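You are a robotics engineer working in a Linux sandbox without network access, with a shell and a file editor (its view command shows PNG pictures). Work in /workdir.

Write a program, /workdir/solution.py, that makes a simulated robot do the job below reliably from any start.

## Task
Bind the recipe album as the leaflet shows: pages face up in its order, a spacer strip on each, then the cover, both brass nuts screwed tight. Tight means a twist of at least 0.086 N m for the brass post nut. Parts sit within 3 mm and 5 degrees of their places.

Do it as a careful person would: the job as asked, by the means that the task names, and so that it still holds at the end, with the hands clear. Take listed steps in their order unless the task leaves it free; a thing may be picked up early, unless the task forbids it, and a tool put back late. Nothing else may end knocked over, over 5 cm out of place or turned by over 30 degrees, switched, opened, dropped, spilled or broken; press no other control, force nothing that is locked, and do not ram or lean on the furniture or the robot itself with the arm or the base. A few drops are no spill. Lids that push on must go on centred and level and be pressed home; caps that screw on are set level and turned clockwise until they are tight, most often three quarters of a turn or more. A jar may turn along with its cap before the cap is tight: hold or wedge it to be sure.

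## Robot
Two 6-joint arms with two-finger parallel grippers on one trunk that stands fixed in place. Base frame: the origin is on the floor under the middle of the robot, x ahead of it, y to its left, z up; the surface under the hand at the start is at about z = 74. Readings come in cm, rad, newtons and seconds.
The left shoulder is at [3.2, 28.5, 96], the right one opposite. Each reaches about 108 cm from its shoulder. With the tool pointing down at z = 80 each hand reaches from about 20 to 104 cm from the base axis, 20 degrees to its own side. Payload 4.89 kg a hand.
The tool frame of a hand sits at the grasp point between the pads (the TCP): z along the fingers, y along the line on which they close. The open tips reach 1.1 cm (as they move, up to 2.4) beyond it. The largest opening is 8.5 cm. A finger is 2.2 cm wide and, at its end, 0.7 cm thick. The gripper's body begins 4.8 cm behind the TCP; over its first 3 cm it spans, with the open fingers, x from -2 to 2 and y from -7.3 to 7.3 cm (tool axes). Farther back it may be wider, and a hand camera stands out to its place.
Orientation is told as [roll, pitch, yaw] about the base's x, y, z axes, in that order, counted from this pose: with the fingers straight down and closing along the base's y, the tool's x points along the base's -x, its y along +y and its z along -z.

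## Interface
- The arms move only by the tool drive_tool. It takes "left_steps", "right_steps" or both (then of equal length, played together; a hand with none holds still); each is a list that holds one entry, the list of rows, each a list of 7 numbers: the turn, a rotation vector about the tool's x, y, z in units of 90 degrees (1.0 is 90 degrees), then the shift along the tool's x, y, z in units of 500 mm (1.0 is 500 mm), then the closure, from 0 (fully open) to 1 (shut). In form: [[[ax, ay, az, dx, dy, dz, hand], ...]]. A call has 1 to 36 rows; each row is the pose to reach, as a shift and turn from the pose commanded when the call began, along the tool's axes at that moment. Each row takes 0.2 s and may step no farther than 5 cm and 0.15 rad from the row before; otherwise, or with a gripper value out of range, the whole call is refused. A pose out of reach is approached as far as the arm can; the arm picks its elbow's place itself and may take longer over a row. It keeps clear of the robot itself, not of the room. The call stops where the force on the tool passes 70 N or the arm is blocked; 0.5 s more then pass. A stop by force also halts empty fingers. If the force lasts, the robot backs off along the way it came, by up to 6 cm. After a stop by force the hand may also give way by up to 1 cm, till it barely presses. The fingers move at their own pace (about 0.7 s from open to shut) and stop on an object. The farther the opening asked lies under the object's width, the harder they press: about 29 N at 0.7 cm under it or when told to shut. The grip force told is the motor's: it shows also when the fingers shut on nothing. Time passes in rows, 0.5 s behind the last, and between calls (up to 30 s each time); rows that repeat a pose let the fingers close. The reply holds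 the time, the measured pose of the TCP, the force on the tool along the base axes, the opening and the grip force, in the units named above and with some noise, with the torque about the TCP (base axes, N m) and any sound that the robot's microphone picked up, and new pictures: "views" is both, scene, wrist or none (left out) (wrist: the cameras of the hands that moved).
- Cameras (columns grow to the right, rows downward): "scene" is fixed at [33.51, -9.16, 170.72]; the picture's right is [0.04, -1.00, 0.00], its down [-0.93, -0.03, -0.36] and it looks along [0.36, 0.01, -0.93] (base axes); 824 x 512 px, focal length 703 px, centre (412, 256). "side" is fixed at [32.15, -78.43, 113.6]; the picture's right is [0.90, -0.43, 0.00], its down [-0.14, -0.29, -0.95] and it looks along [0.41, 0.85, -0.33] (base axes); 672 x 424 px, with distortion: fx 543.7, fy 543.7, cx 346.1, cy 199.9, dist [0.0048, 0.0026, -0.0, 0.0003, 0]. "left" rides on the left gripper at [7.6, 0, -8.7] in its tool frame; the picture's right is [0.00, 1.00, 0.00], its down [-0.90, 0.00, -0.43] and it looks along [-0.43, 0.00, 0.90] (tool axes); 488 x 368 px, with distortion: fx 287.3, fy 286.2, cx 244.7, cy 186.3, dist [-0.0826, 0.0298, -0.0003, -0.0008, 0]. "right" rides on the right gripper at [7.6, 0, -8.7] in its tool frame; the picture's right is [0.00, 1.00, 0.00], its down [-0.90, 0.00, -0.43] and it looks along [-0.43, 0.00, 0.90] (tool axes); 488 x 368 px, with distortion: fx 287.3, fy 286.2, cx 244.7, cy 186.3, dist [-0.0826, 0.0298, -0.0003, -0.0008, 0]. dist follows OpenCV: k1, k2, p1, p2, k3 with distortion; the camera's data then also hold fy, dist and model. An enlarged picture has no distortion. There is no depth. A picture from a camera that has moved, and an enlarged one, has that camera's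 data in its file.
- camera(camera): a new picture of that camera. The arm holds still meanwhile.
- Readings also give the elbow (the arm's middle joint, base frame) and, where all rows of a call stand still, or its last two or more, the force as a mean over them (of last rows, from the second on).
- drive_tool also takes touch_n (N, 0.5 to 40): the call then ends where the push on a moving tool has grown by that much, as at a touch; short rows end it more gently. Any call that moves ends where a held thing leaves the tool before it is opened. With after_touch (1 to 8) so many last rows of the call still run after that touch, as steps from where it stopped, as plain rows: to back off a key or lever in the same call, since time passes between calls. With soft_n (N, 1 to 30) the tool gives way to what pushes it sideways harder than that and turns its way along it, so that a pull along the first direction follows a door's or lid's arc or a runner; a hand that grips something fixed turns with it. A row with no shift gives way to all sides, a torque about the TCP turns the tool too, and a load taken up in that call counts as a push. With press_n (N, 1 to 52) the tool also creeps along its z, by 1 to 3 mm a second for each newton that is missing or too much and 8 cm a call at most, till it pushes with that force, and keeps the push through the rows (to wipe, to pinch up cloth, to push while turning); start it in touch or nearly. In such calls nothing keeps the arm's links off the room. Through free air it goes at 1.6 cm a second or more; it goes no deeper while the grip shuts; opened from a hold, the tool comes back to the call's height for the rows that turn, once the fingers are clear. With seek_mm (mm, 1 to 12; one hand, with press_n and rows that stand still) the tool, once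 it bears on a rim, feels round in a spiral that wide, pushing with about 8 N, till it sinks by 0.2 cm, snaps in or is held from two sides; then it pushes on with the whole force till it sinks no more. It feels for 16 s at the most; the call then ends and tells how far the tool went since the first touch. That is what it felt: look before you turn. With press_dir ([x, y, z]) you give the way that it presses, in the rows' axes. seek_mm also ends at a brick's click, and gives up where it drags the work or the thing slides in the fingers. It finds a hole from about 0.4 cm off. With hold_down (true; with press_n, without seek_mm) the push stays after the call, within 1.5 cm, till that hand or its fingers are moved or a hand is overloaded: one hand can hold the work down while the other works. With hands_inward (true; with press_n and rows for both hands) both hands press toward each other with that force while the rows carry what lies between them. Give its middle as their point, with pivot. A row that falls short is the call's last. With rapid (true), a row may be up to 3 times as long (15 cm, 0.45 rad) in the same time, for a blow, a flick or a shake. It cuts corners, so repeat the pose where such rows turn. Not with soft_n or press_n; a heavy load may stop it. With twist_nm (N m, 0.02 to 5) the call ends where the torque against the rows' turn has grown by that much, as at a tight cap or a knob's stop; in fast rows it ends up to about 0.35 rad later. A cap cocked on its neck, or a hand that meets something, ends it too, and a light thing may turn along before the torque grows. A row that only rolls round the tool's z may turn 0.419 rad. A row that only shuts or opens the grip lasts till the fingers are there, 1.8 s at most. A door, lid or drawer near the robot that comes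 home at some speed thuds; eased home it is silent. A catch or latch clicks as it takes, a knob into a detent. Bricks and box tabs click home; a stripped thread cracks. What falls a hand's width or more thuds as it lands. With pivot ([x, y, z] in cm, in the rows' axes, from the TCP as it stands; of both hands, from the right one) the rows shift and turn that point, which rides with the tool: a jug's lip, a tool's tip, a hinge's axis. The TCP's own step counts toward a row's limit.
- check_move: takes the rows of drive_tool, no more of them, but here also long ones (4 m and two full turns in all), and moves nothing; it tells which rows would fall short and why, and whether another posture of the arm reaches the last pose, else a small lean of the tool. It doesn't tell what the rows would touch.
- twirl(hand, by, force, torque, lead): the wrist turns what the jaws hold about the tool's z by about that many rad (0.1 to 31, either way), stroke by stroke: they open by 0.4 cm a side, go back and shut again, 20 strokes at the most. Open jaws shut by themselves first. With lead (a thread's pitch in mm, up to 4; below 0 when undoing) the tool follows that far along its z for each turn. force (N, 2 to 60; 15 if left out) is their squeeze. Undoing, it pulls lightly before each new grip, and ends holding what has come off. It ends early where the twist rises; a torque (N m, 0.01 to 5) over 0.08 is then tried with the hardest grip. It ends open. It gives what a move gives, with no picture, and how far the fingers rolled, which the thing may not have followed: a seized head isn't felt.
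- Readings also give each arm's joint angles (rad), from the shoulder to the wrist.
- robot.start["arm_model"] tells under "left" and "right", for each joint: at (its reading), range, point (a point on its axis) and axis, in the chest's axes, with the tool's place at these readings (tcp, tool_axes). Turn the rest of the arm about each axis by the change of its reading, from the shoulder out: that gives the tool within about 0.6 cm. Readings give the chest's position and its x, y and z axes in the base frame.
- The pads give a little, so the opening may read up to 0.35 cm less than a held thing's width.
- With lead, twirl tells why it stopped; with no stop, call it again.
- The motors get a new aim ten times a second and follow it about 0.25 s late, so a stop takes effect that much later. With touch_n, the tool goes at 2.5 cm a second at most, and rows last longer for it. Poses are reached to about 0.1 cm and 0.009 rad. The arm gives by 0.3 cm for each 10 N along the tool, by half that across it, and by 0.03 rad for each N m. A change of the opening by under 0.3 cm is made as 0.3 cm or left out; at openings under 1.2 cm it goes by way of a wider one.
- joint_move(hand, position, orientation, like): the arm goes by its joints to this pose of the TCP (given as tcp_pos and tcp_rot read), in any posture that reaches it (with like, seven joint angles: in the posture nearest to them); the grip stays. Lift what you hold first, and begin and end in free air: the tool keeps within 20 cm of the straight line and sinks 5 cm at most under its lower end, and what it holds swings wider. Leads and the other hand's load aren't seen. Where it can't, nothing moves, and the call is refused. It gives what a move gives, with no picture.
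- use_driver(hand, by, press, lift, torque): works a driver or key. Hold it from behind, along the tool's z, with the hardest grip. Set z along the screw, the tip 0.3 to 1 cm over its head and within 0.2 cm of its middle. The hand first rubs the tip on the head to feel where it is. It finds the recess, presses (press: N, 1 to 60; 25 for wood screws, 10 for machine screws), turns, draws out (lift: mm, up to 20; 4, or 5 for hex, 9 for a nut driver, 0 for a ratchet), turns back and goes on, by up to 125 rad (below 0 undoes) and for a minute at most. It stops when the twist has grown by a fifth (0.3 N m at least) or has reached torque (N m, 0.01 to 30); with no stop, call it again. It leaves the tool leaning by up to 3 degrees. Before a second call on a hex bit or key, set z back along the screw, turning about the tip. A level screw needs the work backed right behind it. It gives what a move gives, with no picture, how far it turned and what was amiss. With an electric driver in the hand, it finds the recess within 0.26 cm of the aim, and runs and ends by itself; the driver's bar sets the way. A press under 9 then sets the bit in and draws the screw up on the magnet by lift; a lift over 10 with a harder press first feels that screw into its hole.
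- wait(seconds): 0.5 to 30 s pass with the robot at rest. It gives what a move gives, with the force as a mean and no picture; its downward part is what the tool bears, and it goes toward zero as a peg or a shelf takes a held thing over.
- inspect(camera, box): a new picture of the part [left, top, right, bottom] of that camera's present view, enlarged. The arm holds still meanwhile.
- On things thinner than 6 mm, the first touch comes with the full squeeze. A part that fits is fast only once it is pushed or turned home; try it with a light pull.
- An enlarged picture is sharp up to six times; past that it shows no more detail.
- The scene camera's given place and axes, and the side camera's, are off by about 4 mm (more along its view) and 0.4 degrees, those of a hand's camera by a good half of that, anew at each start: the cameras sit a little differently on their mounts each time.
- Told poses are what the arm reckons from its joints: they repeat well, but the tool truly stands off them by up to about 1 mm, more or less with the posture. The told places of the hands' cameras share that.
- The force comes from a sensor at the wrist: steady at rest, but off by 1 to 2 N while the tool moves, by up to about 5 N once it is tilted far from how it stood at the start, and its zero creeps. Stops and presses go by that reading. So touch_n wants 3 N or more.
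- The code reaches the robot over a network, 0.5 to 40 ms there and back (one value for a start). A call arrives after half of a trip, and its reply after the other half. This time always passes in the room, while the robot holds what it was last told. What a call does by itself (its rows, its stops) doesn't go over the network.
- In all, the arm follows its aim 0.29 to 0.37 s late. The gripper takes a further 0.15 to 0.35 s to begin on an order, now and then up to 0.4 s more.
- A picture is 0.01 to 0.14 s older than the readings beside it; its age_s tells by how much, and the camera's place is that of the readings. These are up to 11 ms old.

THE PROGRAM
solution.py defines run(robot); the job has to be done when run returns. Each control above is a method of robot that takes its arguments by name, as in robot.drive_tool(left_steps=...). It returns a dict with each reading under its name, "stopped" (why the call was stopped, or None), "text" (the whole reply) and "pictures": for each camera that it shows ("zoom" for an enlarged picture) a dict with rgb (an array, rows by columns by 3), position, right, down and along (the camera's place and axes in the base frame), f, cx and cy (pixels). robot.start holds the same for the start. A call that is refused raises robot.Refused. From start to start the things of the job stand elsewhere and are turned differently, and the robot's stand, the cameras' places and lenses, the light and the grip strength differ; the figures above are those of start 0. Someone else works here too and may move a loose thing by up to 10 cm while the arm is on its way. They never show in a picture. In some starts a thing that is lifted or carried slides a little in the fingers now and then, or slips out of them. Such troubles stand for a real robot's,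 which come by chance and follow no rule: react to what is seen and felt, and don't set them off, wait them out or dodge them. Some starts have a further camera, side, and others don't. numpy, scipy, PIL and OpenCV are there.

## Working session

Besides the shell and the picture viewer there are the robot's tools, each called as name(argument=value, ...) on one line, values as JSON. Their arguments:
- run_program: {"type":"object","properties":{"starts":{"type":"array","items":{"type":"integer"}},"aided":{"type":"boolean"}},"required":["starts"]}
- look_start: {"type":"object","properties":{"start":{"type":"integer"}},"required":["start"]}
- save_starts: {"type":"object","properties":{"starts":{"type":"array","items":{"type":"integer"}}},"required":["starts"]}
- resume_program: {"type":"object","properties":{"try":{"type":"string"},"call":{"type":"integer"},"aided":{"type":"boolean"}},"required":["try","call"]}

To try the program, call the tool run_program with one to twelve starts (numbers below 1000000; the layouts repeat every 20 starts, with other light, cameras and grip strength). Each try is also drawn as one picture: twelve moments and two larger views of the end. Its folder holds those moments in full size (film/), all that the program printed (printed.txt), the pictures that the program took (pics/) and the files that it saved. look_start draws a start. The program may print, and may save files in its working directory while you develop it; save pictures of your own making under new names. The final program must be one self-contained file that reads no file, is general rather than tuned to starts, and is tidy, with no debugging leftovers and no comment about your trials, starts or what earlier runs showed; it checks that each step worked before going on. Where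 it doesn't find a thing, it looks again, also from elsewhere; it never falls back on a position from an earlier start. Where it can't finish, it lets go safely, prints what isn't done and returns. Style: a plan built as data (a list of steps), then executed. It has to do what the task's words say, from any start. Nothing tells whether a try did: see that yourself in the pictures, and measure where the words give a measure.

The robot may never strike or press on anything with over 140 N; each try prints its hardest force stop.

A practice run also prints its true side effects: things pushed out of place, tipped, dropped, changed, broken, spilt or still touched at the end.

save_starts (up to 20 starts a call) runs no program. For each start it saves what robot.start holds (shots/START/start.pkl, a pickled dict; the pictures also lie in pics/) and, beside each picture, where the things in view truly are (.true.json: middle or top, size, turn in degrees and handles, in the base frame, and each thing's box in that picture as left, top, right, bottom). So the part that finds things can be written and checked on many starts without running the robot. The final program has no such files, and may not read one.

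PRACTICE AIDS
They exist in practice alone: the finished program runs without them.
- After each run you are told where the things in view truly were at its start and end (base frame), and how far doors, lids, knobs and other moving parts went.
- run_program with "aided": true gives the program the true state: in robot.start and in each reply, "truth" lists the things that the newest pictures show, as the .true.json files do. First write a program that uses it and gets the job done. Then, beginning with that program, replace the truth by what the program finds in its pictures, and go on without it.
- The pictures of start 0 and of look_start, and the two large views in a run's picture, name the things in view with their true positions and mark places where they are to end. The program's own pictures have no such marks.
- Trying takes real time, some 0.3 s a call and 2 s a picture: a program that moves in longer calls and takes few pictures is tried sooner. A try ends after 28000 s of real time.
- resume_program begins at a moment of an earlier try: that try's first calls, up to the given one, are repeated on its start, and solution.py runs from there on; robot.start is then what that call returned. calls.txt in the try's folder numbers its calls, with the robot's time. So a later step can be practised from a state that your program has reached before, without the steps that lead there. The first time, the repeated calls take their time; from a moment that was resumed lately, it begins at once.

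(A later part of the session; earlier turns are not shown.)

```bash
cd /workdir && ls runs/038_start215 && cat runs/038_start215/printed.txt && cat src/e_nuts.py
```

```text
calls.txt
film
film.png
pics
printed.txt
solution.py
Trying to lay the pink page: the move was stopped in row 6 (left hand): the held thing left the tool.
Trying to lay the cover: the move was stopped in row 7 (right hand): the held thing left the tool.
Trying to lay the cover: the move was stopped in row 5 (right hand): the held thing left the tool.
Trying to screw a nut onto the left post: the nut did not go onto the post.
Trying to screw a nut onto the left post: the fingers did not meet the album.
Trying to screw a nut onto the left post: the fingers did not meet the album.
Trying to screw a nut onto the left post: the fingers did not meet the album.
Trying to screw a nut onto the left post: the fingers did not meet the album.
Trying to screw a nut onto the left post: the fingers did not meet the album.
Trying to screw a nut onto the left post: the fingers did not meet the album.
Trying to screw a nut onto the left post: the fingers did not meet the album.
Trying to screw a nut onto the left post: the fingers did not meet the album.
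Trying to screw a nut onto the left post: the fingers did not meet the album.
Not done: screw a nut onto the left post; tighten the left nut; check the left nut; check the album with the hands clear.

    # Screwing on the nuts

    def obstacles(self):
        """Boxes round everything that the gripper has to keep clear of."""
        (x, y), (length, width) = BOARD_HALF, LEAFLET_SIZE
        return [*self.album_boxes(), *self.riser_boxes(),
                (self.board, (-x, -y, -5), (x, y, -GRAZE)),
                (self.leaflet, (-5, -width / 2, -5), (length, width / 2, 0))]

    def loose_nuts(self, view, capped):
        """Rough places of the nuts, but for those on the capped posts."""
        found = find_pattern(view, NUT_PATTERN, raised(self.board, 0.2), (32, 45), [0], 0.15, 12)
        level, places = raised(self.album, TIP_HEIGHT), []
        for score, pose in found:
            high = view.onto(level, pose[:3, 3])
            on_cover = np.all(np.abs(high[:2]) < (HALF_WIDTH, HALF_LENGTH))
            if (score > (0.75 if on_cover else 0.6) and not self.on_leaflet(view, pose)
                    and all(np.linalg.norm((high - tip)[:2]) > 1.3 for tip in capped)):
                places.append(carried(level, high) if on_cover else pose[:3, 3])
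        return places

    def examine_nut(self, hand, near):
        """Look at a nut from two sides that the album doesn't block: its pose."""
        x, y, _ = carried(inverse(self.album), near)
        close = abs(x) < 6 and abs(y) < 12
        way = np.copysign(1, y) if close else hand.side
        stand = turned(near, yaw_of(self.board) - (close and x > 2) * way * np.pi / 2)
        views = []
        for aside in np.add((10, -2), 3 * (self.doubts(near) % 3)):
            hand.move(stand @ tool_pose((1, aside * way, 12), pitch=-0.3, roll=-0.12 * way),
                      opening=WIDE_OPEN)
            views.append(hand.camera.enlarge(hand.camera.look(), near, 3.0))
        nut = locate_nut(views, near)
        if nut is None:
            self.blanks.append(near)
            raise Trouble("the nut is not where it was")
        axis = nut[:3, 2]
        axis = unit(axis * UP if abs(axis[2]) > 0.97 else axis * (1, 1, abs(axis[2]) > 0.2))
        for surface in (self.floor_under(hand, nut[:3, 3]), hand.album_z + self.stack):
            if abs(surface + nut_extent(axis) - nut[2, 3]) < 0.4:
                nut = at_height(nut, surface + nut_extent(axis))
        return along_axis(nut[:3, 3], axis)

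    def plan_grasp(self, hand, nut, others, tilts):
        """The freest grasp of a nut within reach, as (pose, width); None if there is none."""
        axis, boxes = nut[:3, 2], self.obstacles()
        boxes += [(frame(other), -np.ones(3), np.ones(3)) for other in others]
        yaws = np.arctan2(axis[1], axis[0]) + np.radians(np.arange(0, 360, 15))
        asides = (0, -0.5, 0.5, -0.8, 0.8) if len(tilts) > 1 else (0,)
        options = []
        for yaw, tilt, aside in itertools.product(yaws, tilts, asides):
            grasp = nut_grasp(nut, yaw, tilt, aside)
            width = 2 * nut_extent(axis, grasp[:3, 1])
            free = clearance(grasp, width + 0.9, boxes)
            if free > 0.1 and hand.stretch(grasp) < ARM_REACH:
                askew = abs(np.sin(2 * np.arccos(np.clip(axis @ grasp[:3, 1], -1, 1))))
                shallow = carried(inverse(grasp), nut[:3, 3])[2]
                hidden = max(1 - distance(carried(grasp, SIGHT_LINE), self.album_boxes()), 0)
                effort = (askew + 2 * shallow + hidden
                          + 0.2 * abs(tilt) + 0.3 * abs(aside) + 0.05 * abs(wrapped(yaw)))
                options.append((min(free, 0.5) - effort, grasp, width))
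        return max(options, key=lambda option: option[0])[1:] if options else None

    def take_nut(self, hand, nut, grasp, width):
        """Look at a nut once more from close by and grip it: its pose in the tool's frame."""
        back = frame((0, 0, -3.0))
        hand.move(at_height(grasp @ back, hand.album_z + CLEAR + 1), opening=width + 1.4)
        hand.move(grasp @ back, step=2)
        view = hand.camera.enlarge(hand.camera.look(), nut[:3, 3], 2.0)
        seen = refit_nut(view, nut, (0.5, 0.5, 0.01))
        if seen is None:
            raise Trouble("the nut is not where it was")
        grasp = seen @ inverse(nut) @ grasp
        hand.move(grasp @ frame((0, 0, -1.6)), opening=width + 0.9)
        if hand.feel(grasp, step=0.3) and gap(hand.pose, grasp)[0] > 0.25:
            raise Trouble("the fingers met something on the way to the nut")
        held = inverse(hand.pose) @ seen
        hand.grip(2 * NUT_RADIUS, leeway=0.6)
        return held

    def set_down(self, hand, held, spot):
        """Lower the held nut onto a spot, as the tool is turned now, and let it go."""
        nut = hand.aim @ held
        hand.put(frame(spot + UP * nut_extent(nut[:3, 2]) - nut[:3, 3]) @ hand.aim)

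    def free_spot(self, others):
        """A place on the bare table before the board at which a nut can be turned over."""
        before = carried(self.board, (-BOARD_HALF[0] - 9, 0, -BOARD_THICK))
        spots = [np.array([before[0], y, before[2]]) for y in (0, 10, -10)]
        return max(spots, key=lambda s: min([8] + [np.linalg.norm(s - other) for other in others]))

    def tip_over(self, hand, nut):
        """Turn a nut that lies free by a quarter, from its top to its side or on to its hole."""
        top, place = nut[:3, 2], nut[:3, 3] - UP * nut_extent(nut[:3, 2])
        sideways = hand.side * np.pi / 2
        if top[2] < -0.7:
            grasp = nut_grasp(nut, sideways, 0, -0.5)
        else:
            grasp = nut_grasp(nut, np.arctan2(-top[1], -top[0]), -0.17, -0.5)
        held = self.take_nut(hand, nut, grasp, 2 * NUT_RADIUS)
        hand.rise(hand.aim[2, 3] + 2)
        for tilt in (0, 1.2):
            hand.move(tool_pose(hand.aim[:3, 3], sideways, tilt))
        self.set_down(hand, held, place)

    def ready_nut(self, post):
        """Get a nut standing on its hole where a hand can take it to this post."""
        tip = carried(self.album, POSTS[post])
        for _ in range(8):
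            found = self.search("loose nut", lambda view: self.loose_nuts(view, POSTS[:post]))
            near, *others = sorted(found, key=lambda point: (self.doubts(point), point[0]))
            hand = self.nearer_hand(near, tip)
            nut = self.examine_nut(hand, near)
            if (nut[2, 2] > 0.99 and np.linalg.norm(near - tip) > 3
                    and hand.stretch(tool_pose(tip)) < ARM_REACH):
                plan = self.plan_grasp(hand, nut, others, [0])
                if plan is not None:
                    return hand, nut, plan
            spot = self.free_spot(others)
            if np.linalg.norm(near - spot) < 5 and nut[2, 2] < 0.7:
                self.tip_over(hand, nut)
                continue
            plan = self.plan_grasp(hand, nut, others, np.radians(np.arange(-30, 41, 10)))
            if plan is None:
                raise Trouble("the nut lies where the fingers can't get at it")
            held = self.take_nut(hand, nut, *plan)
            self.lift_clear(hand)
            self.set_down(hand, held, spot)
        raise Trouble("the nut does not come to stand on its hole")

    def screw_on(self, post):
        if self.begun != post or not self.regrip_nut(self.working, POSTS[post]):
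            self.begun = None
            hand, nut, plan = self.ready_nut(post)
            self.sight_posts(hand, POSTS[post, 0], [post])
            held = self.take_nut(hand, nut, *plan)
            self.working, self.begun, self.blanks = hand, post, []
            self.start_nut(hand, held, POSTS[post])
        self.run_down(self.working)

    def regrip_nut(self, hand, tip):
        """Grip the nut that sits on a post; False if the post feels bare."""
        top = self.feel_height(hand, *tip[:2], TIP_HEIGHT + 0.4)
        if not 0.15 < top - TIP_HEIGHT < 2 * NUT_HALF - NUT_LEAD_IN + 0.15:
            return False
        grasp = self.across(hand, self.album, (*tip[:2], top - 0.8 + finger_reach(0)))
        self.lift_clear(hand)
        if not hand.approach(grasp, 2 * NUT_RADIUS + 0.6):
            return False
        hand.grip(2 * NUT_RADIUS, leeway=0.3)
        return True

    def start_nut(self, hand, held, tip):
        """Slip the held nut onto the tip of a post."""
        def over_tip(height):
            middle = tip + UP * (height + NUT_HALF)
            return self.across(hand, self.album, middle) @ frame(-held[:3, 3])

        hand.rise(over_tip(0.8)[2, 3], step=1.5)
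        hand.move(over_tip(3))
        expected = hand.pose @ held
        view = hand.camera.enlarge(hand.camera.look(), expected[:3, 3], 1.5)
        seen = refit_nut(view, expected, (0.3, 0.3, 0.01))
        if seen is None or gap(seen, expected)[0] > 0.3 or not hand.holds():
            raise Trouble("the nut has slipped")
        held = inverse(hand.pose) @ seen
        hand.move(over_tip(0.5), step=1)
        for radius in (PLAY, 2 * PLAY, 2 * PLAY, 3 * PLAY, None):
            hand.feel(over_tip(-0.8), step=0.1)
            if hand.pose[2, 3] < over_tip(0.1 - NUT_LEAD_IN)[2, 3]:
                break
            if radius is None:
                raise Trouble("the nut did not go onto the post")
            hand.stir([radius], press=0.1)
        hand.taken_at = hand.aim

    def keep_off_cover(self, hand):
        hand.rise(hand.album_z + self.stack + 0.4 + finger_reach(0))

    def run_down(self, hand):
        """Spin the nut down its post in long strokes, till it resists twice in a row."""
        resisted = 0
        for _ in range(9):
            resisted = resisted + 1 if hand.roll(WRIST_ROLL, PITCH, twist_nm=0.09) else 0
            hand.release()
            if resisted == 2:
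                return
            self.keep_off_cover(hand)
            hand.roll(-WRIST_ROLL)
            hand.grip(2 * NUT_RADIUS)

    def tighten(self):
        """Twist the nut till the wrist feels that it is tight."""
        hand = self.working
        for torque in TIGHT_NM:
            self.keep_off_cover(hand)
            hand.reply = self.robot.twirl(hand=hand.name, by=6, force=35, torque=torque,
                                          lead=10 * PITCH)
            hand.aim, hand.opening, hand.taken_at = hand.pose, hand.read("opening"), None
            if "rose to the torque" in (hand.reply["stopped"] or ""):
                return
        raise Trouble("the nut is not tight yet")

    def check_nut(self, post):
        """Feel that a nut has come all the way down."""
        hand, top = self.working, self.stack + 2 * NUT_HALF
        if abs(self.feel_height(hand, *POSTS[post, :2], top) - top) > 0.2:
            raise Trouble("the nut is not down on the cover")

    def check_album(self):
        if self.loose_nuts(self.overview(), POSTS):
            raise Trouble("a nut still lies loose")

    def let_go(self):
        """Put back what a hand still holds, and open that hand."""
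        for hand in self.hands.values():
            if hand.holds() and gap(hand.aim, hand.taken_at)[0] > 0.5:
                for pose in (hand.aim, hand.taken_at):
                    hand.travel(at_height(pose, hand.album_z + CLEAR), 2.0)
                hand.feel(hand.taken_at, step=0.4)
            if hand.taken_at is not None:
                hand.release()


def nut_extent(axis, way=UP):
    """How far a nut with this axis stands out from its middle in a direction."""
    return NUT_HALF * abs(axis @ way) + NUT_RADIUS * np.linalg.norm(np.cross(axis, way))


def nut_grasp(nut, yaw, tilt, aside):
    """The tool's pose with a nut between the ends of its pads, aside cm off their middle."""
    corner = max((aside - x) * np.sin(tilt) for x in (-FINGER_HALF, FINGER_HALF))
    beyond = min((nut_extent(nut[:3, 2]) - 0.17 - corner) / np.cos(tilt), 0.4)
    return tool_pose(nut[:3, 3], yaw, tilt) @ frame((-aside, 0, beyond - finger_reach(0)))
```

```bash
cd /workdir && cat src/a_head.py src/c_hand.py src/f_plan.py
```

```text
"""Bind the recipe album: pages in the leaflet's order, a strip on each, the cover, two nuts.

Lengths are in cm, angles in rad, poses are 4 x 4 matrices in the base frame.
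A sheet's frame lies in the middle of its top face: x across it toward the spine, y along it.
The album's frame is that of its back cover. A nut's z points out of its closed top.
"""
import itertools
from collections import namedtuple

import cv2
import numpy as np
from scipy.optimize import least_squares
from scipy.spatial.transform import Rotation

# ---------------------------------------------------------------- the kit

TABLE_Z = 74.0                  # rough; the hands feel for the true heights
BOARD_HALF = (15.0, 33.0)
BOARD_THICK = 1.1
RISER = 0.8                     # loose sheets lie this high over the board, each on two blocks
RISER_SPANS = [(-4.3, -2.9), (2.9, 4.3)]
ALBUM_RISE = 1.44               # top of the back cover over the board
CRADLE_TOP = 0.5                # over the back cover
CRADLE_ENDS = [((-3.5, y, -5), (3.5, y + 4.1, CRADLE_TOP)) for y in (-8.3, 4.2)]
HALF_WIDTH, HALF_LENGTH = 2.7, 7.5
RELIEF = 0.3                    # raised print on a page, as thick as a strip
RELIEF_MIDDLE, RELIEF_WIDTH = -0.8, 3.3
POSTS = np.array([[2.0, -5.0, 3.06], [2.0, 5.0, 3.06]])     # their tips
SHOULDER = 2.18                 # under this height a post is thicker
PLAY = 0.1                      # a stir this wide centres the posts' thin ends in the holes
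NUT_RADIUS, NUT_HALF = 0.8, 0.55
NUT_LEAD_IN = 0.35              # a nut slips this far onto its post before the thread takes
PITCH = 0.08
TIGHT_NM = (0.15, 0.13, 0.12)   # the most that the grip can give; 0.086 N m count as tight
LEAFLET_LEAN = np.radians(60)
LEAFLET_SIZE = (30.0, 42.0)
LEAFLET_PAGES = [(22.6, 0.0), (22.8, -13.5), (13.9, 13.5), (14.0, 0.0)]    # steps 2 to 5

# Tones against the board's grey: log red/green, log blue/green, log green; then their spreads.
COLOURS = {
    "red": ((1.15, -0.12, -0.65), (0.28, 0.18, 0.6)),
    "yellow": ((0.23, -1.35, 0.45), (0.16, 0.38, 0.6)),
    "teal": ((-1.0, -0.04, 0.28), (0.33, 0.16, 0.6)),
    "pink": ((0.41, 0.09, 0.33), (0.14, 0.10, 0.5)),
    "kraft": ((0.2, -0.35, 0.38), (0.10, 0.12, 0.45)),
    "cream": ((0.06, -0.13, 0.76), (0.08, 0.09, 0.32)),
    "brown": ((0.39, -0.2, -0.74), (0.16, 0.16, 0.45)),
}
PAGE_COLOURS = ("pink", "red", "teal", "yellow")


def patch(colour, x0, x1, y0, y1, margin):
    """Pattern of a rectangle that has a colour which its surroundings lack."""
    around = [(x0 - margin, x0, y0, y1), (x1, x1 + margin, y0, y1),
              (x0, x1, y0 - margin, y0), (x0, x1, y1, y1 + margin)]
    return [(colour, 1.0, (x0, x1, y0, y1))] + [(colour, -0.25, box) for box in around]


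def sheet_pattern(colour, cup=0.0):
    """Pattern of a page or cover; cup weighs the red cup that marks the title cover."""
    body = [(c, 0.7 * w, box) for c, w, box in patch(colour, -2.7, 1.2, -7.5, 7.5, 0.8)]
    return body + [("brown", 0.3, (1.2, 2.7, -7.5, 7.5)), ("red", cup, (-1.8, 0.2, 4.2, 5.8))]


# face: the span across the sheet that has its colour; holes: how far off its middle they lie.
Kind = namedtuple("Kind", "name colour width thick face holes pattern least_score")
KINDS = {c: Kind(c + " page", c, 5.4, 0.2, (-2.7, 1.2), 2.0, sheet_pattern(c), 0.25)
         for c in PAGE_COLOURS}
KINDS["cover"] = Kind("title cover", "kraft", 5.4, 0.24, (-2.7, 1.2), 2.0,
                      sheet_pattern("kraft", cup=0.5), 0.6)
KINDS["strip"] = Kind("spacer strip", "cream", 1.4, 0.3, (-0.7, 0.7), 0.0,
                      patch("cream", -0.7, 0.7, -7.5, 7.5, 0.7), 0.25)
ALBUM_PATTERN = [("kraft", 0.5, (-2.7, 1.2, -8.2, 8.2)), ("brown", 0.4, (1.2, 2.7, -7.5, 7.5)),
                 ("kraft", 0.1, (1.2, 3.2, 7.6, 8.2)), ("kraft", 0.1, (1.2, 3.2, -8.2, -7.6)),
                 ("red", -0.5, (-1.8, 0.2, 4.2, 5.8))]
BOARD_PATTERN = patch("dark", -14.3, 14.3, -32.3, 32.3, 2.0)
LEAFLET_PATTERN = (patch("dark", 2.7, 7.15, -19.65, -7.5, 1.0)
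                   + [("dark", 0.5, (3.3, 6.8, -5.0, 5.0))]
                   + [("dark", 0.1, (x - 1, x + 1, y - 4, y + 4)) for x, y in LEAFLET_PAGES]
                   + [("dark", -0.3, (9.0, 26.0, y - 1, y + 1)) for y in (-6.75, 6.75)])
NUT_PATTERN = ([("brass", 1.0, (-0.55, 0.55, -0.55, 0.55))]
               + [(c, 2 * w, box) for c, w, box in patch("brass", -1.2, 1.2, -1.2, 1.2, 0.6)[1:]])


class Trouble(Exception):
    """A step did not work out as it should."""


# ---------------------------------------------------------------- geometry

UP = np.array([0.0, 0.0, 1.0])
FINGERS_DOWN = np.diag([-1.0, 1.0, -1.0])


def frame(position=(0, 0, 0), rotation=np.eye(3)):
    pose = np.eye(4)
    pose[:3, :3], pose[:3, 3] = rotation, position
    return pose


def turned(position, yaw=0.0, pitch=0.0, roll=0.0):
    return frame(position, Rotation.from_euler("xyz", [roll, pitch, yaw]).as_matrix())


def tool_pose(position, yaw=0.0, pitch=0.0, roll=0.0):
    return turned(position, yaw, pitch, roll) @ frame(rotation=FINGERS_DOWN)


def nudge(vector):
    return frame(vector[:3], Rotation.from_rotvec(vector[3:]).as_matrix())


def inverse(pose):
    return np.linalg.inv(pose)


def carried(pose, points):
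    return np.asarray(points, float) @ pose[:3, :3].T + pose[:3, 3]


def raised(pose, by):
    return frame(UP * by) @ pose


def at_height(pose, z):
    return raised(pose, z - pose[2, 3])


def yaw_of(pose):
    return np.arctan2(-pose[0, 1], pose[1, 1])


def wrapped(angle):
    return (angle + np.pi) % (2 * np.pi) - np.pi


def unit(vectors):
    return vectors / np.linalg.norm(vectors, axis=-1, keepdims=True)


def square_to(directions):
    return directions[..., ::-1] * (1, -1)


def gap(one, other):
    """Distance and angle between two poses."""
    step = inverse(one) @ other
    return np.linalg.norm(step[:3, 3]), Rotation.from_matrix(step[:3, :3]).magnitude()


def along_axis(position, axis):
    """A pose whose z is the given axis."""
    return turned(position, np.arctan2(axis[1], axis[0]), np.arccos(np.clip(axis[2], -1, 1)))


def rings(profile, count=48):
    """Points on a body of revolution, given as (radius, height) pairs."""
    angles = np.linspace(0, 2 * np.pi, count, endpoint=False)
    return np.array([(r * np.cos(a), r * np.sin(a), z) for r, z in profile for a in angles])


NUT_BODY = rings([(0.76, -0.55), (0.8, -0.51), (0.8, 0.49), (0.74, 0.55)])
POST_BODY = rings([(0.14, 0.0), (0.255, -0.22), (0.255, -0.7)])


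# ---------------------------------------------------------------- moving

WIDE_OPEN = 8.5
ROWS_PER_CALL = 36
TOUCH_N = 3.5
ARM_GIVE = 0.03                 # cm for each newton along the tool
AIM_GRAIN = (0.06, 0.006)       # the arm reaches its aim to within this, in cm and rad
ARM_ROOT = (6.0, 42.0, 96.0)    # of the left arm
WRIST_OFFSET, WRIST_LENGTH, ARM_REACH = 13.4, 24.2, 90.0
WRIST_ROLL = 2.9
PARKED = (45.0, 46.0, 98.0)     # the left hand, out of the scene camera's way
FINGER_HALF = 1.1
SIGHT_LINE = np.linspace((0, 0, 2), (7.6, 0, -8.7), 25)[2:]     # from the pads to the camera


def finger_reach(opening):
    """How far the fingertips stand beyond the TCP."""
    return np.interp(opening, [1.6, 3.0, 5.4, 6.5, 8.5], [2.42, 2.35, 2.04, 1.76, 1.1])


def gripper_points(opening):
    """Points on the outside of the fingers, the gripper's body and the hand camera."""
    tip, inner = finger_reach(opening), opening / 2
    sections = [(tip, -1.1, 1.1, inner, inner + 0.7), (1.4, -1.1, 1.1, inner, inner + 0.9),
                (0.4, -1.1, 1.1, inner, inner + 1.3), (-1.5, -1.5, 1.5, inner, inner + 2.8),
                (-4.8, -2.2, 2.2, 0, 7.3), (-7.8, -4.2, 4.2, 0, 7.3), (-6.0, 5.0, 11.0, 0, 4.5)]
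    return np.array([(x, way * y, z) for z, x0, x1, y0, y1 in sections for way in (-1, 1)
                     for x in np.linspace(x0, x1, 5) for y in (y0, y1)])


def distance(points, boxes):
    """The least distance from points to boxes, each given as (pose, low corner, high corner)."""
    outside = np.concatenate([np.maximum(low - local, local - high) for pose, low, high in boxes
                              for local in [carried(inverse(pose), points)]])
    return np.linalg.norm(np.maximum(outside, 0), axis=1).min()


def clearance(tool, opening, boxes):
    return distance(carried(tool, gripper_points(opening)), boxes)


class Hand:
    """One arm with its gripper and camera. aim is the pose that it was last told."""

    def __init__(self, robot, name):
        self.robot, self.name = robot, name
        self.side = 1 if name == "left" else -1
        self.camera = Camera(robot, name)
        self.reply = robot.start
        self.aim = self.pose
        self.opening = min(self.read("opening"), WIDE_OPEN)
        self.root = np.multiply(ARM_ROOT, (1, self.side, 1))
        self.album_z = None         # the back cover's height as this hand felt it
        self.free_force = None      # what the force sensor read just before the last grip
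        self.taken_at = None        # where the hand stood when it gripped what it holds

    def read(self, key):
        return self.reply[f"{self.name}_{key}"]

    @property
    def pose(self):
        return tool_pose(self.read("tcp_pos"), *self.read("tcp_rot")[::-1])

    def wrist(self, pose):
        return carried(pose, (0, 0, -WRIST_LENGTH)) - self.root

    def stretch(self, pose):
        return np.linalg.norm(self.wrist(pose))

    def attitude(self, pose):
        """A pose's lean as a rotation vector, and its yaw within the wrist's range."""
        axis = np.cross(-UP, pose[:3, 2])
        lean = axis / np.sinc(np.arccos(np.clip(-pose[2, 2], -1, 1)) / np.pi)
        x, y, _ = self.wrist(pose)
        heading = np.arctan2(y, x) + self.side * np.arcsin(WRIST_OFFSET / np.hypot(x, y))
        yaw = yaw_of(nudge(np.append([0, 0, 0], -lean)) @ pose)
        return np.append(lean, heading + np.clip(wrapped(yaw - heading), -3.03, 3.03))

    def drive(self, poses, **options):
        """Run one row for each pose; True if the call was stopped on the way."""
        steps = [inverse(self.aim) @ pose for pose in poses]
        rows = [[*Rotation.from_matrix(step[:3, :3]).as_rotvec() / (np.pi / 2),
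                 *step[:3, 3] / 50, 1 - self.opening / WIDE_OPEN] for step in steps]
        options[self.name + "_steps"] = [np.array(rows).tolist()]
        self.reply = self.robot.drive_tool(**options)
        self.follow(poses[-1])
        return self.reply["stopped"] is not None

    def follow(self, aim):
        """Take the aim to be this pose, as far as the readings bear that out."""
        pushed = ARM_GIVE * max(np.linalg.norm(self.read("contact_force")) - 2.5, 0)
        step = inverse(self.pose) @ aim
        off = np.append(step[:3, 3], Rotation.from_matrix(step[:3, :3]).as_rotvec())
        limit = np.repeat(np.add(AIM_GRAIN, (pushed, pushed / 20)), 3)
        self.aim = self.pose @ nudge(np.where(np.abs(off) > 3 * limit, 0, off.clip(-limit, limit)))

    def travel(self, target, step, **options):
        """Go to a pose in a straight line, step cm to a row; True if stopped on the way."""
        start, end = (np.append(p[:3, 3], self.attitude(p)) for p in (self.aim, target))
        way = end - start
        count = int(max(np.linalg.norm(way[:3]) / step,
                        (np.linalg.norm(way[3:6]) + abs(way[6])) / 0.14)) + 1
        poses = [nudge(v[:6]) @ tool_pose((0, 0, 0), v[6])
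                 for v in np.linspace(start, end, count + 1)[1:]]
        poses.append(poses[-1])
        return any(self.drive(poses[i:i + ROWS_PER_CALL], **options)
                   for i in range(0, len(poses), ROWS_PER_CALL))

    def move(self, target, step=4.0, opening=None):
        """Go through free air, setting the empty jaws on the way."""
        self.opening = self.opening if opening is None else opening
        if self.travel(target, step):
            raise Trouble("the move was " + self.reply["stopped"].split(";")[0])

    def feel(self, target, step=0.2):
        """Go gently toward a pose; True if the hand met something."""
        return self.travel(target, step, touch_n=TOUCH_N)

    def rise(self, z, step=2.0):
        if self.aim[2, 3] < z - 0.1:
            self.move(at_height(self.aim, z), step)

    def jaws(self, opening):
        self.opening = opening
        self.drive([self.aim])

    def approach(self, grasp, opening, press=0.15):
        """Come down to a grasp, or that many cm deeper than a touch just short of it.

        Goes back up and returns False if something is in the way.
        """
        near, height = grasp @ frame((0, 0, -1.5)), self.aim[2, 3]
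        self.jaws(opening)
        self.move(at_height(near, height))
        self.move(near, step=2)
        if self.feel(grasp, step=0.3):
            if gap(self.pose, grasp)[0] > 0.45:
                self.rise(height)
                return False
            self.move(self.aim @ frame((0, 0, press)))
        return True

    def grip(self, width, leeway=0.45):
        self.free_force = self.read("contact_force")
        self.jaws(width - leeway - 0.45)
        self.taken_at = self.aim
        if abs(self.read("opening") - width) > leeway:
            raise Trouble(f"the {self.name} hand did not get a proper hold")

    def holds(self):
        return self.taken_at is not None and self.read("opening") > self.opening + 0.25

    def release(self):
        self.jaws(min(self.read("opening") + 0.9, WIDE_OPEN))
        self.taken_at = None

    def put(self, there):
        """Carry what is held to over a pose, lower it gently and let it go."""
        self.move(at_height(there, self.aim[2, 3]))
        self.move(raised(there, 0.8), step=2)
        self.feel(there, step=0.15)
        self.release()
        self.move(self.aim @ frame((0, 0, -2.5)), step=1)

    def roll(self, wrist, pitch=0.0, **options):
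        """Turn the upright tool to a wrist angle, giving way to what it holds; True if stopped."""
        push = np.subtract(self.read("contact_force"), self.free_force) * self.holds()
        start = tool_pose(self.aim[:3, 3] + ARM_GIVE * push * (1, 1, 0), yaw_of(self.aim))
        turn = wrist + self.side * self.read("joint angles")[6]
        angles = np.linspace(0, turn, int(abs(turn) / 0.4) + 2)
        return self.drive([start @ turned((0, 0, pitch * angle / (2 * np.pi)), angle)
                           for angle in angles], **options)

    def stir(self, radii, press=0.0):
        """Go round the aim once at each radius and back to it, that many cm deeper."""
        corners = [*rings([(radius, 0) for radius in radii], 4), (radii[-1], 0, 0), (0, 0, 0)]
        self.drive([self.aim @ frame((x, y, press)) for x, y, _ in corners for _ in range(2)])

    def park(self):
        parked = tool_pose(np.multiply(PARKED, (1, self.side, 1)), -self.side * np.pi / 2)
        if gap(self.aim, parked)[0] > 1:
            self.move(parked, opening=WIDE_OPEN)
# ---------------------------------------------------------------- the plan

Step = namedtuple("Step", "aim action arguments", defaults=[()])
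ATTEMPTS = 10

PREPARATION = [
    Step("find the album", Binder.find_album),
    Step("gauge the left hand", Binder.gauge, ["left"]),
    Step("gauge the right hand", Binder.gauge, ["right"]),
    Step("read the leaflet", Binder.read_leaflet),
]
FINISH = [Step("take the hands clear", Binder.clear_hands)]


def binding_plan(order):
    plan = []
    for laid, colour in enumerate(order):
        strips_left = len(order) - laid
        plan += [Step(f"lay the {colour} page", Binder.lay, [colour]),
                 Step(f"lay a strip on the {colour} page", Binder.lay, ["strip", strips_left])]
    plan += [Step("lay the cover", Binder.lay, ["cover"])]
    for post, name in enumerate(("right", "left")):
        plan += [Step(f"screw a nut onto the {name} post", Binder.screw_on, [post]),
                 Step(f"tighten the {name} nut", Binder.tighten),
                 Step(f"check the {name} nut", Binder.check_nut, [post])]
    return plan + [Step("check the album with the hands clear", Binder.check_album)]


def execute(binder, plan):
    """Carry out the steps in their order, each from empty hands; returns the aims not reached."""
    for index, step in enumerate(plan):
        for _ in range(ATTEMPTS):
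            try:
                binder.let_go()
                step.action(binder, *step.arguments)
                break
            except (Trouble, binder.robot.Refused) as trouble:
                print(f"Trying to {step.aim}: {trouble}.")
        else:
            return [step.aim for step in plan[index:]]
    return []


def run(robot):
    binder = Binder(robot)
    if execute(binder, PREPARATION):
        undone = ["bind the album"]
    else:
        undone = execute(binder, binding_plan(binder.order))
    undone += execute(binder, FINISH)
    if undone:
        print("Not done: " + "; ".join(undone) + ".")
    else:
        print("The album is bound: " + ", ".join(binder.order) + ", the cover, both nuts tight.")
```

```bash
cd /workdir && wc -l runs/038_start215/calls.txt && ls runs/038_start215/pics | tail -40 && ls runs/038_start215/film && grep -n twirl runs/038_start215/calls.txt | cut -c1-200; tail -5 runs/038_start215/calls.txt | cut -c1-300
```

```text
698 runs/038_start215/calls.txt
642_left.json
642_left.png
643_zoom.json
643_zoom.png
655_scene.json
655_scene.png
657_left.json
657_left.png
658_zoom.json
658_zoom.png
660_left.json
660_left.png
661_zoom.json
661_zoom.png
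664_left.json
664_left.png
665_zoom.json
665_zoom.png
680_scene.json
680_scene.png
682_left.json
682_left.png
683_zoom.json
683_zoom.png
685_left.json
685_left.png
686_zoom.json
686_zoom.png
689_left.json
689_left.png
690_zoom.json
690_zoom.png
694_left.json
694_left.png
695_zoom.json
695_zoom.png
701_left.json
701_left.png
702_zoom.json
702_zoom.png
00_0s.png
01_37s.png
02_100s.png
03_173s.png
04_252s.png
05_361s.png
06_498s.png
07_585s.png
08_676s.png
09_797s.png
10_976s.png
11_1140s.png
578:578 927.6 s twirl
694 1131.5 s drive_tool
695 1132.6 s drive_tool
696 1135.8 s drive_tool
697 1137.1 s drive_tool
698 1140.4 s drive_tool
```

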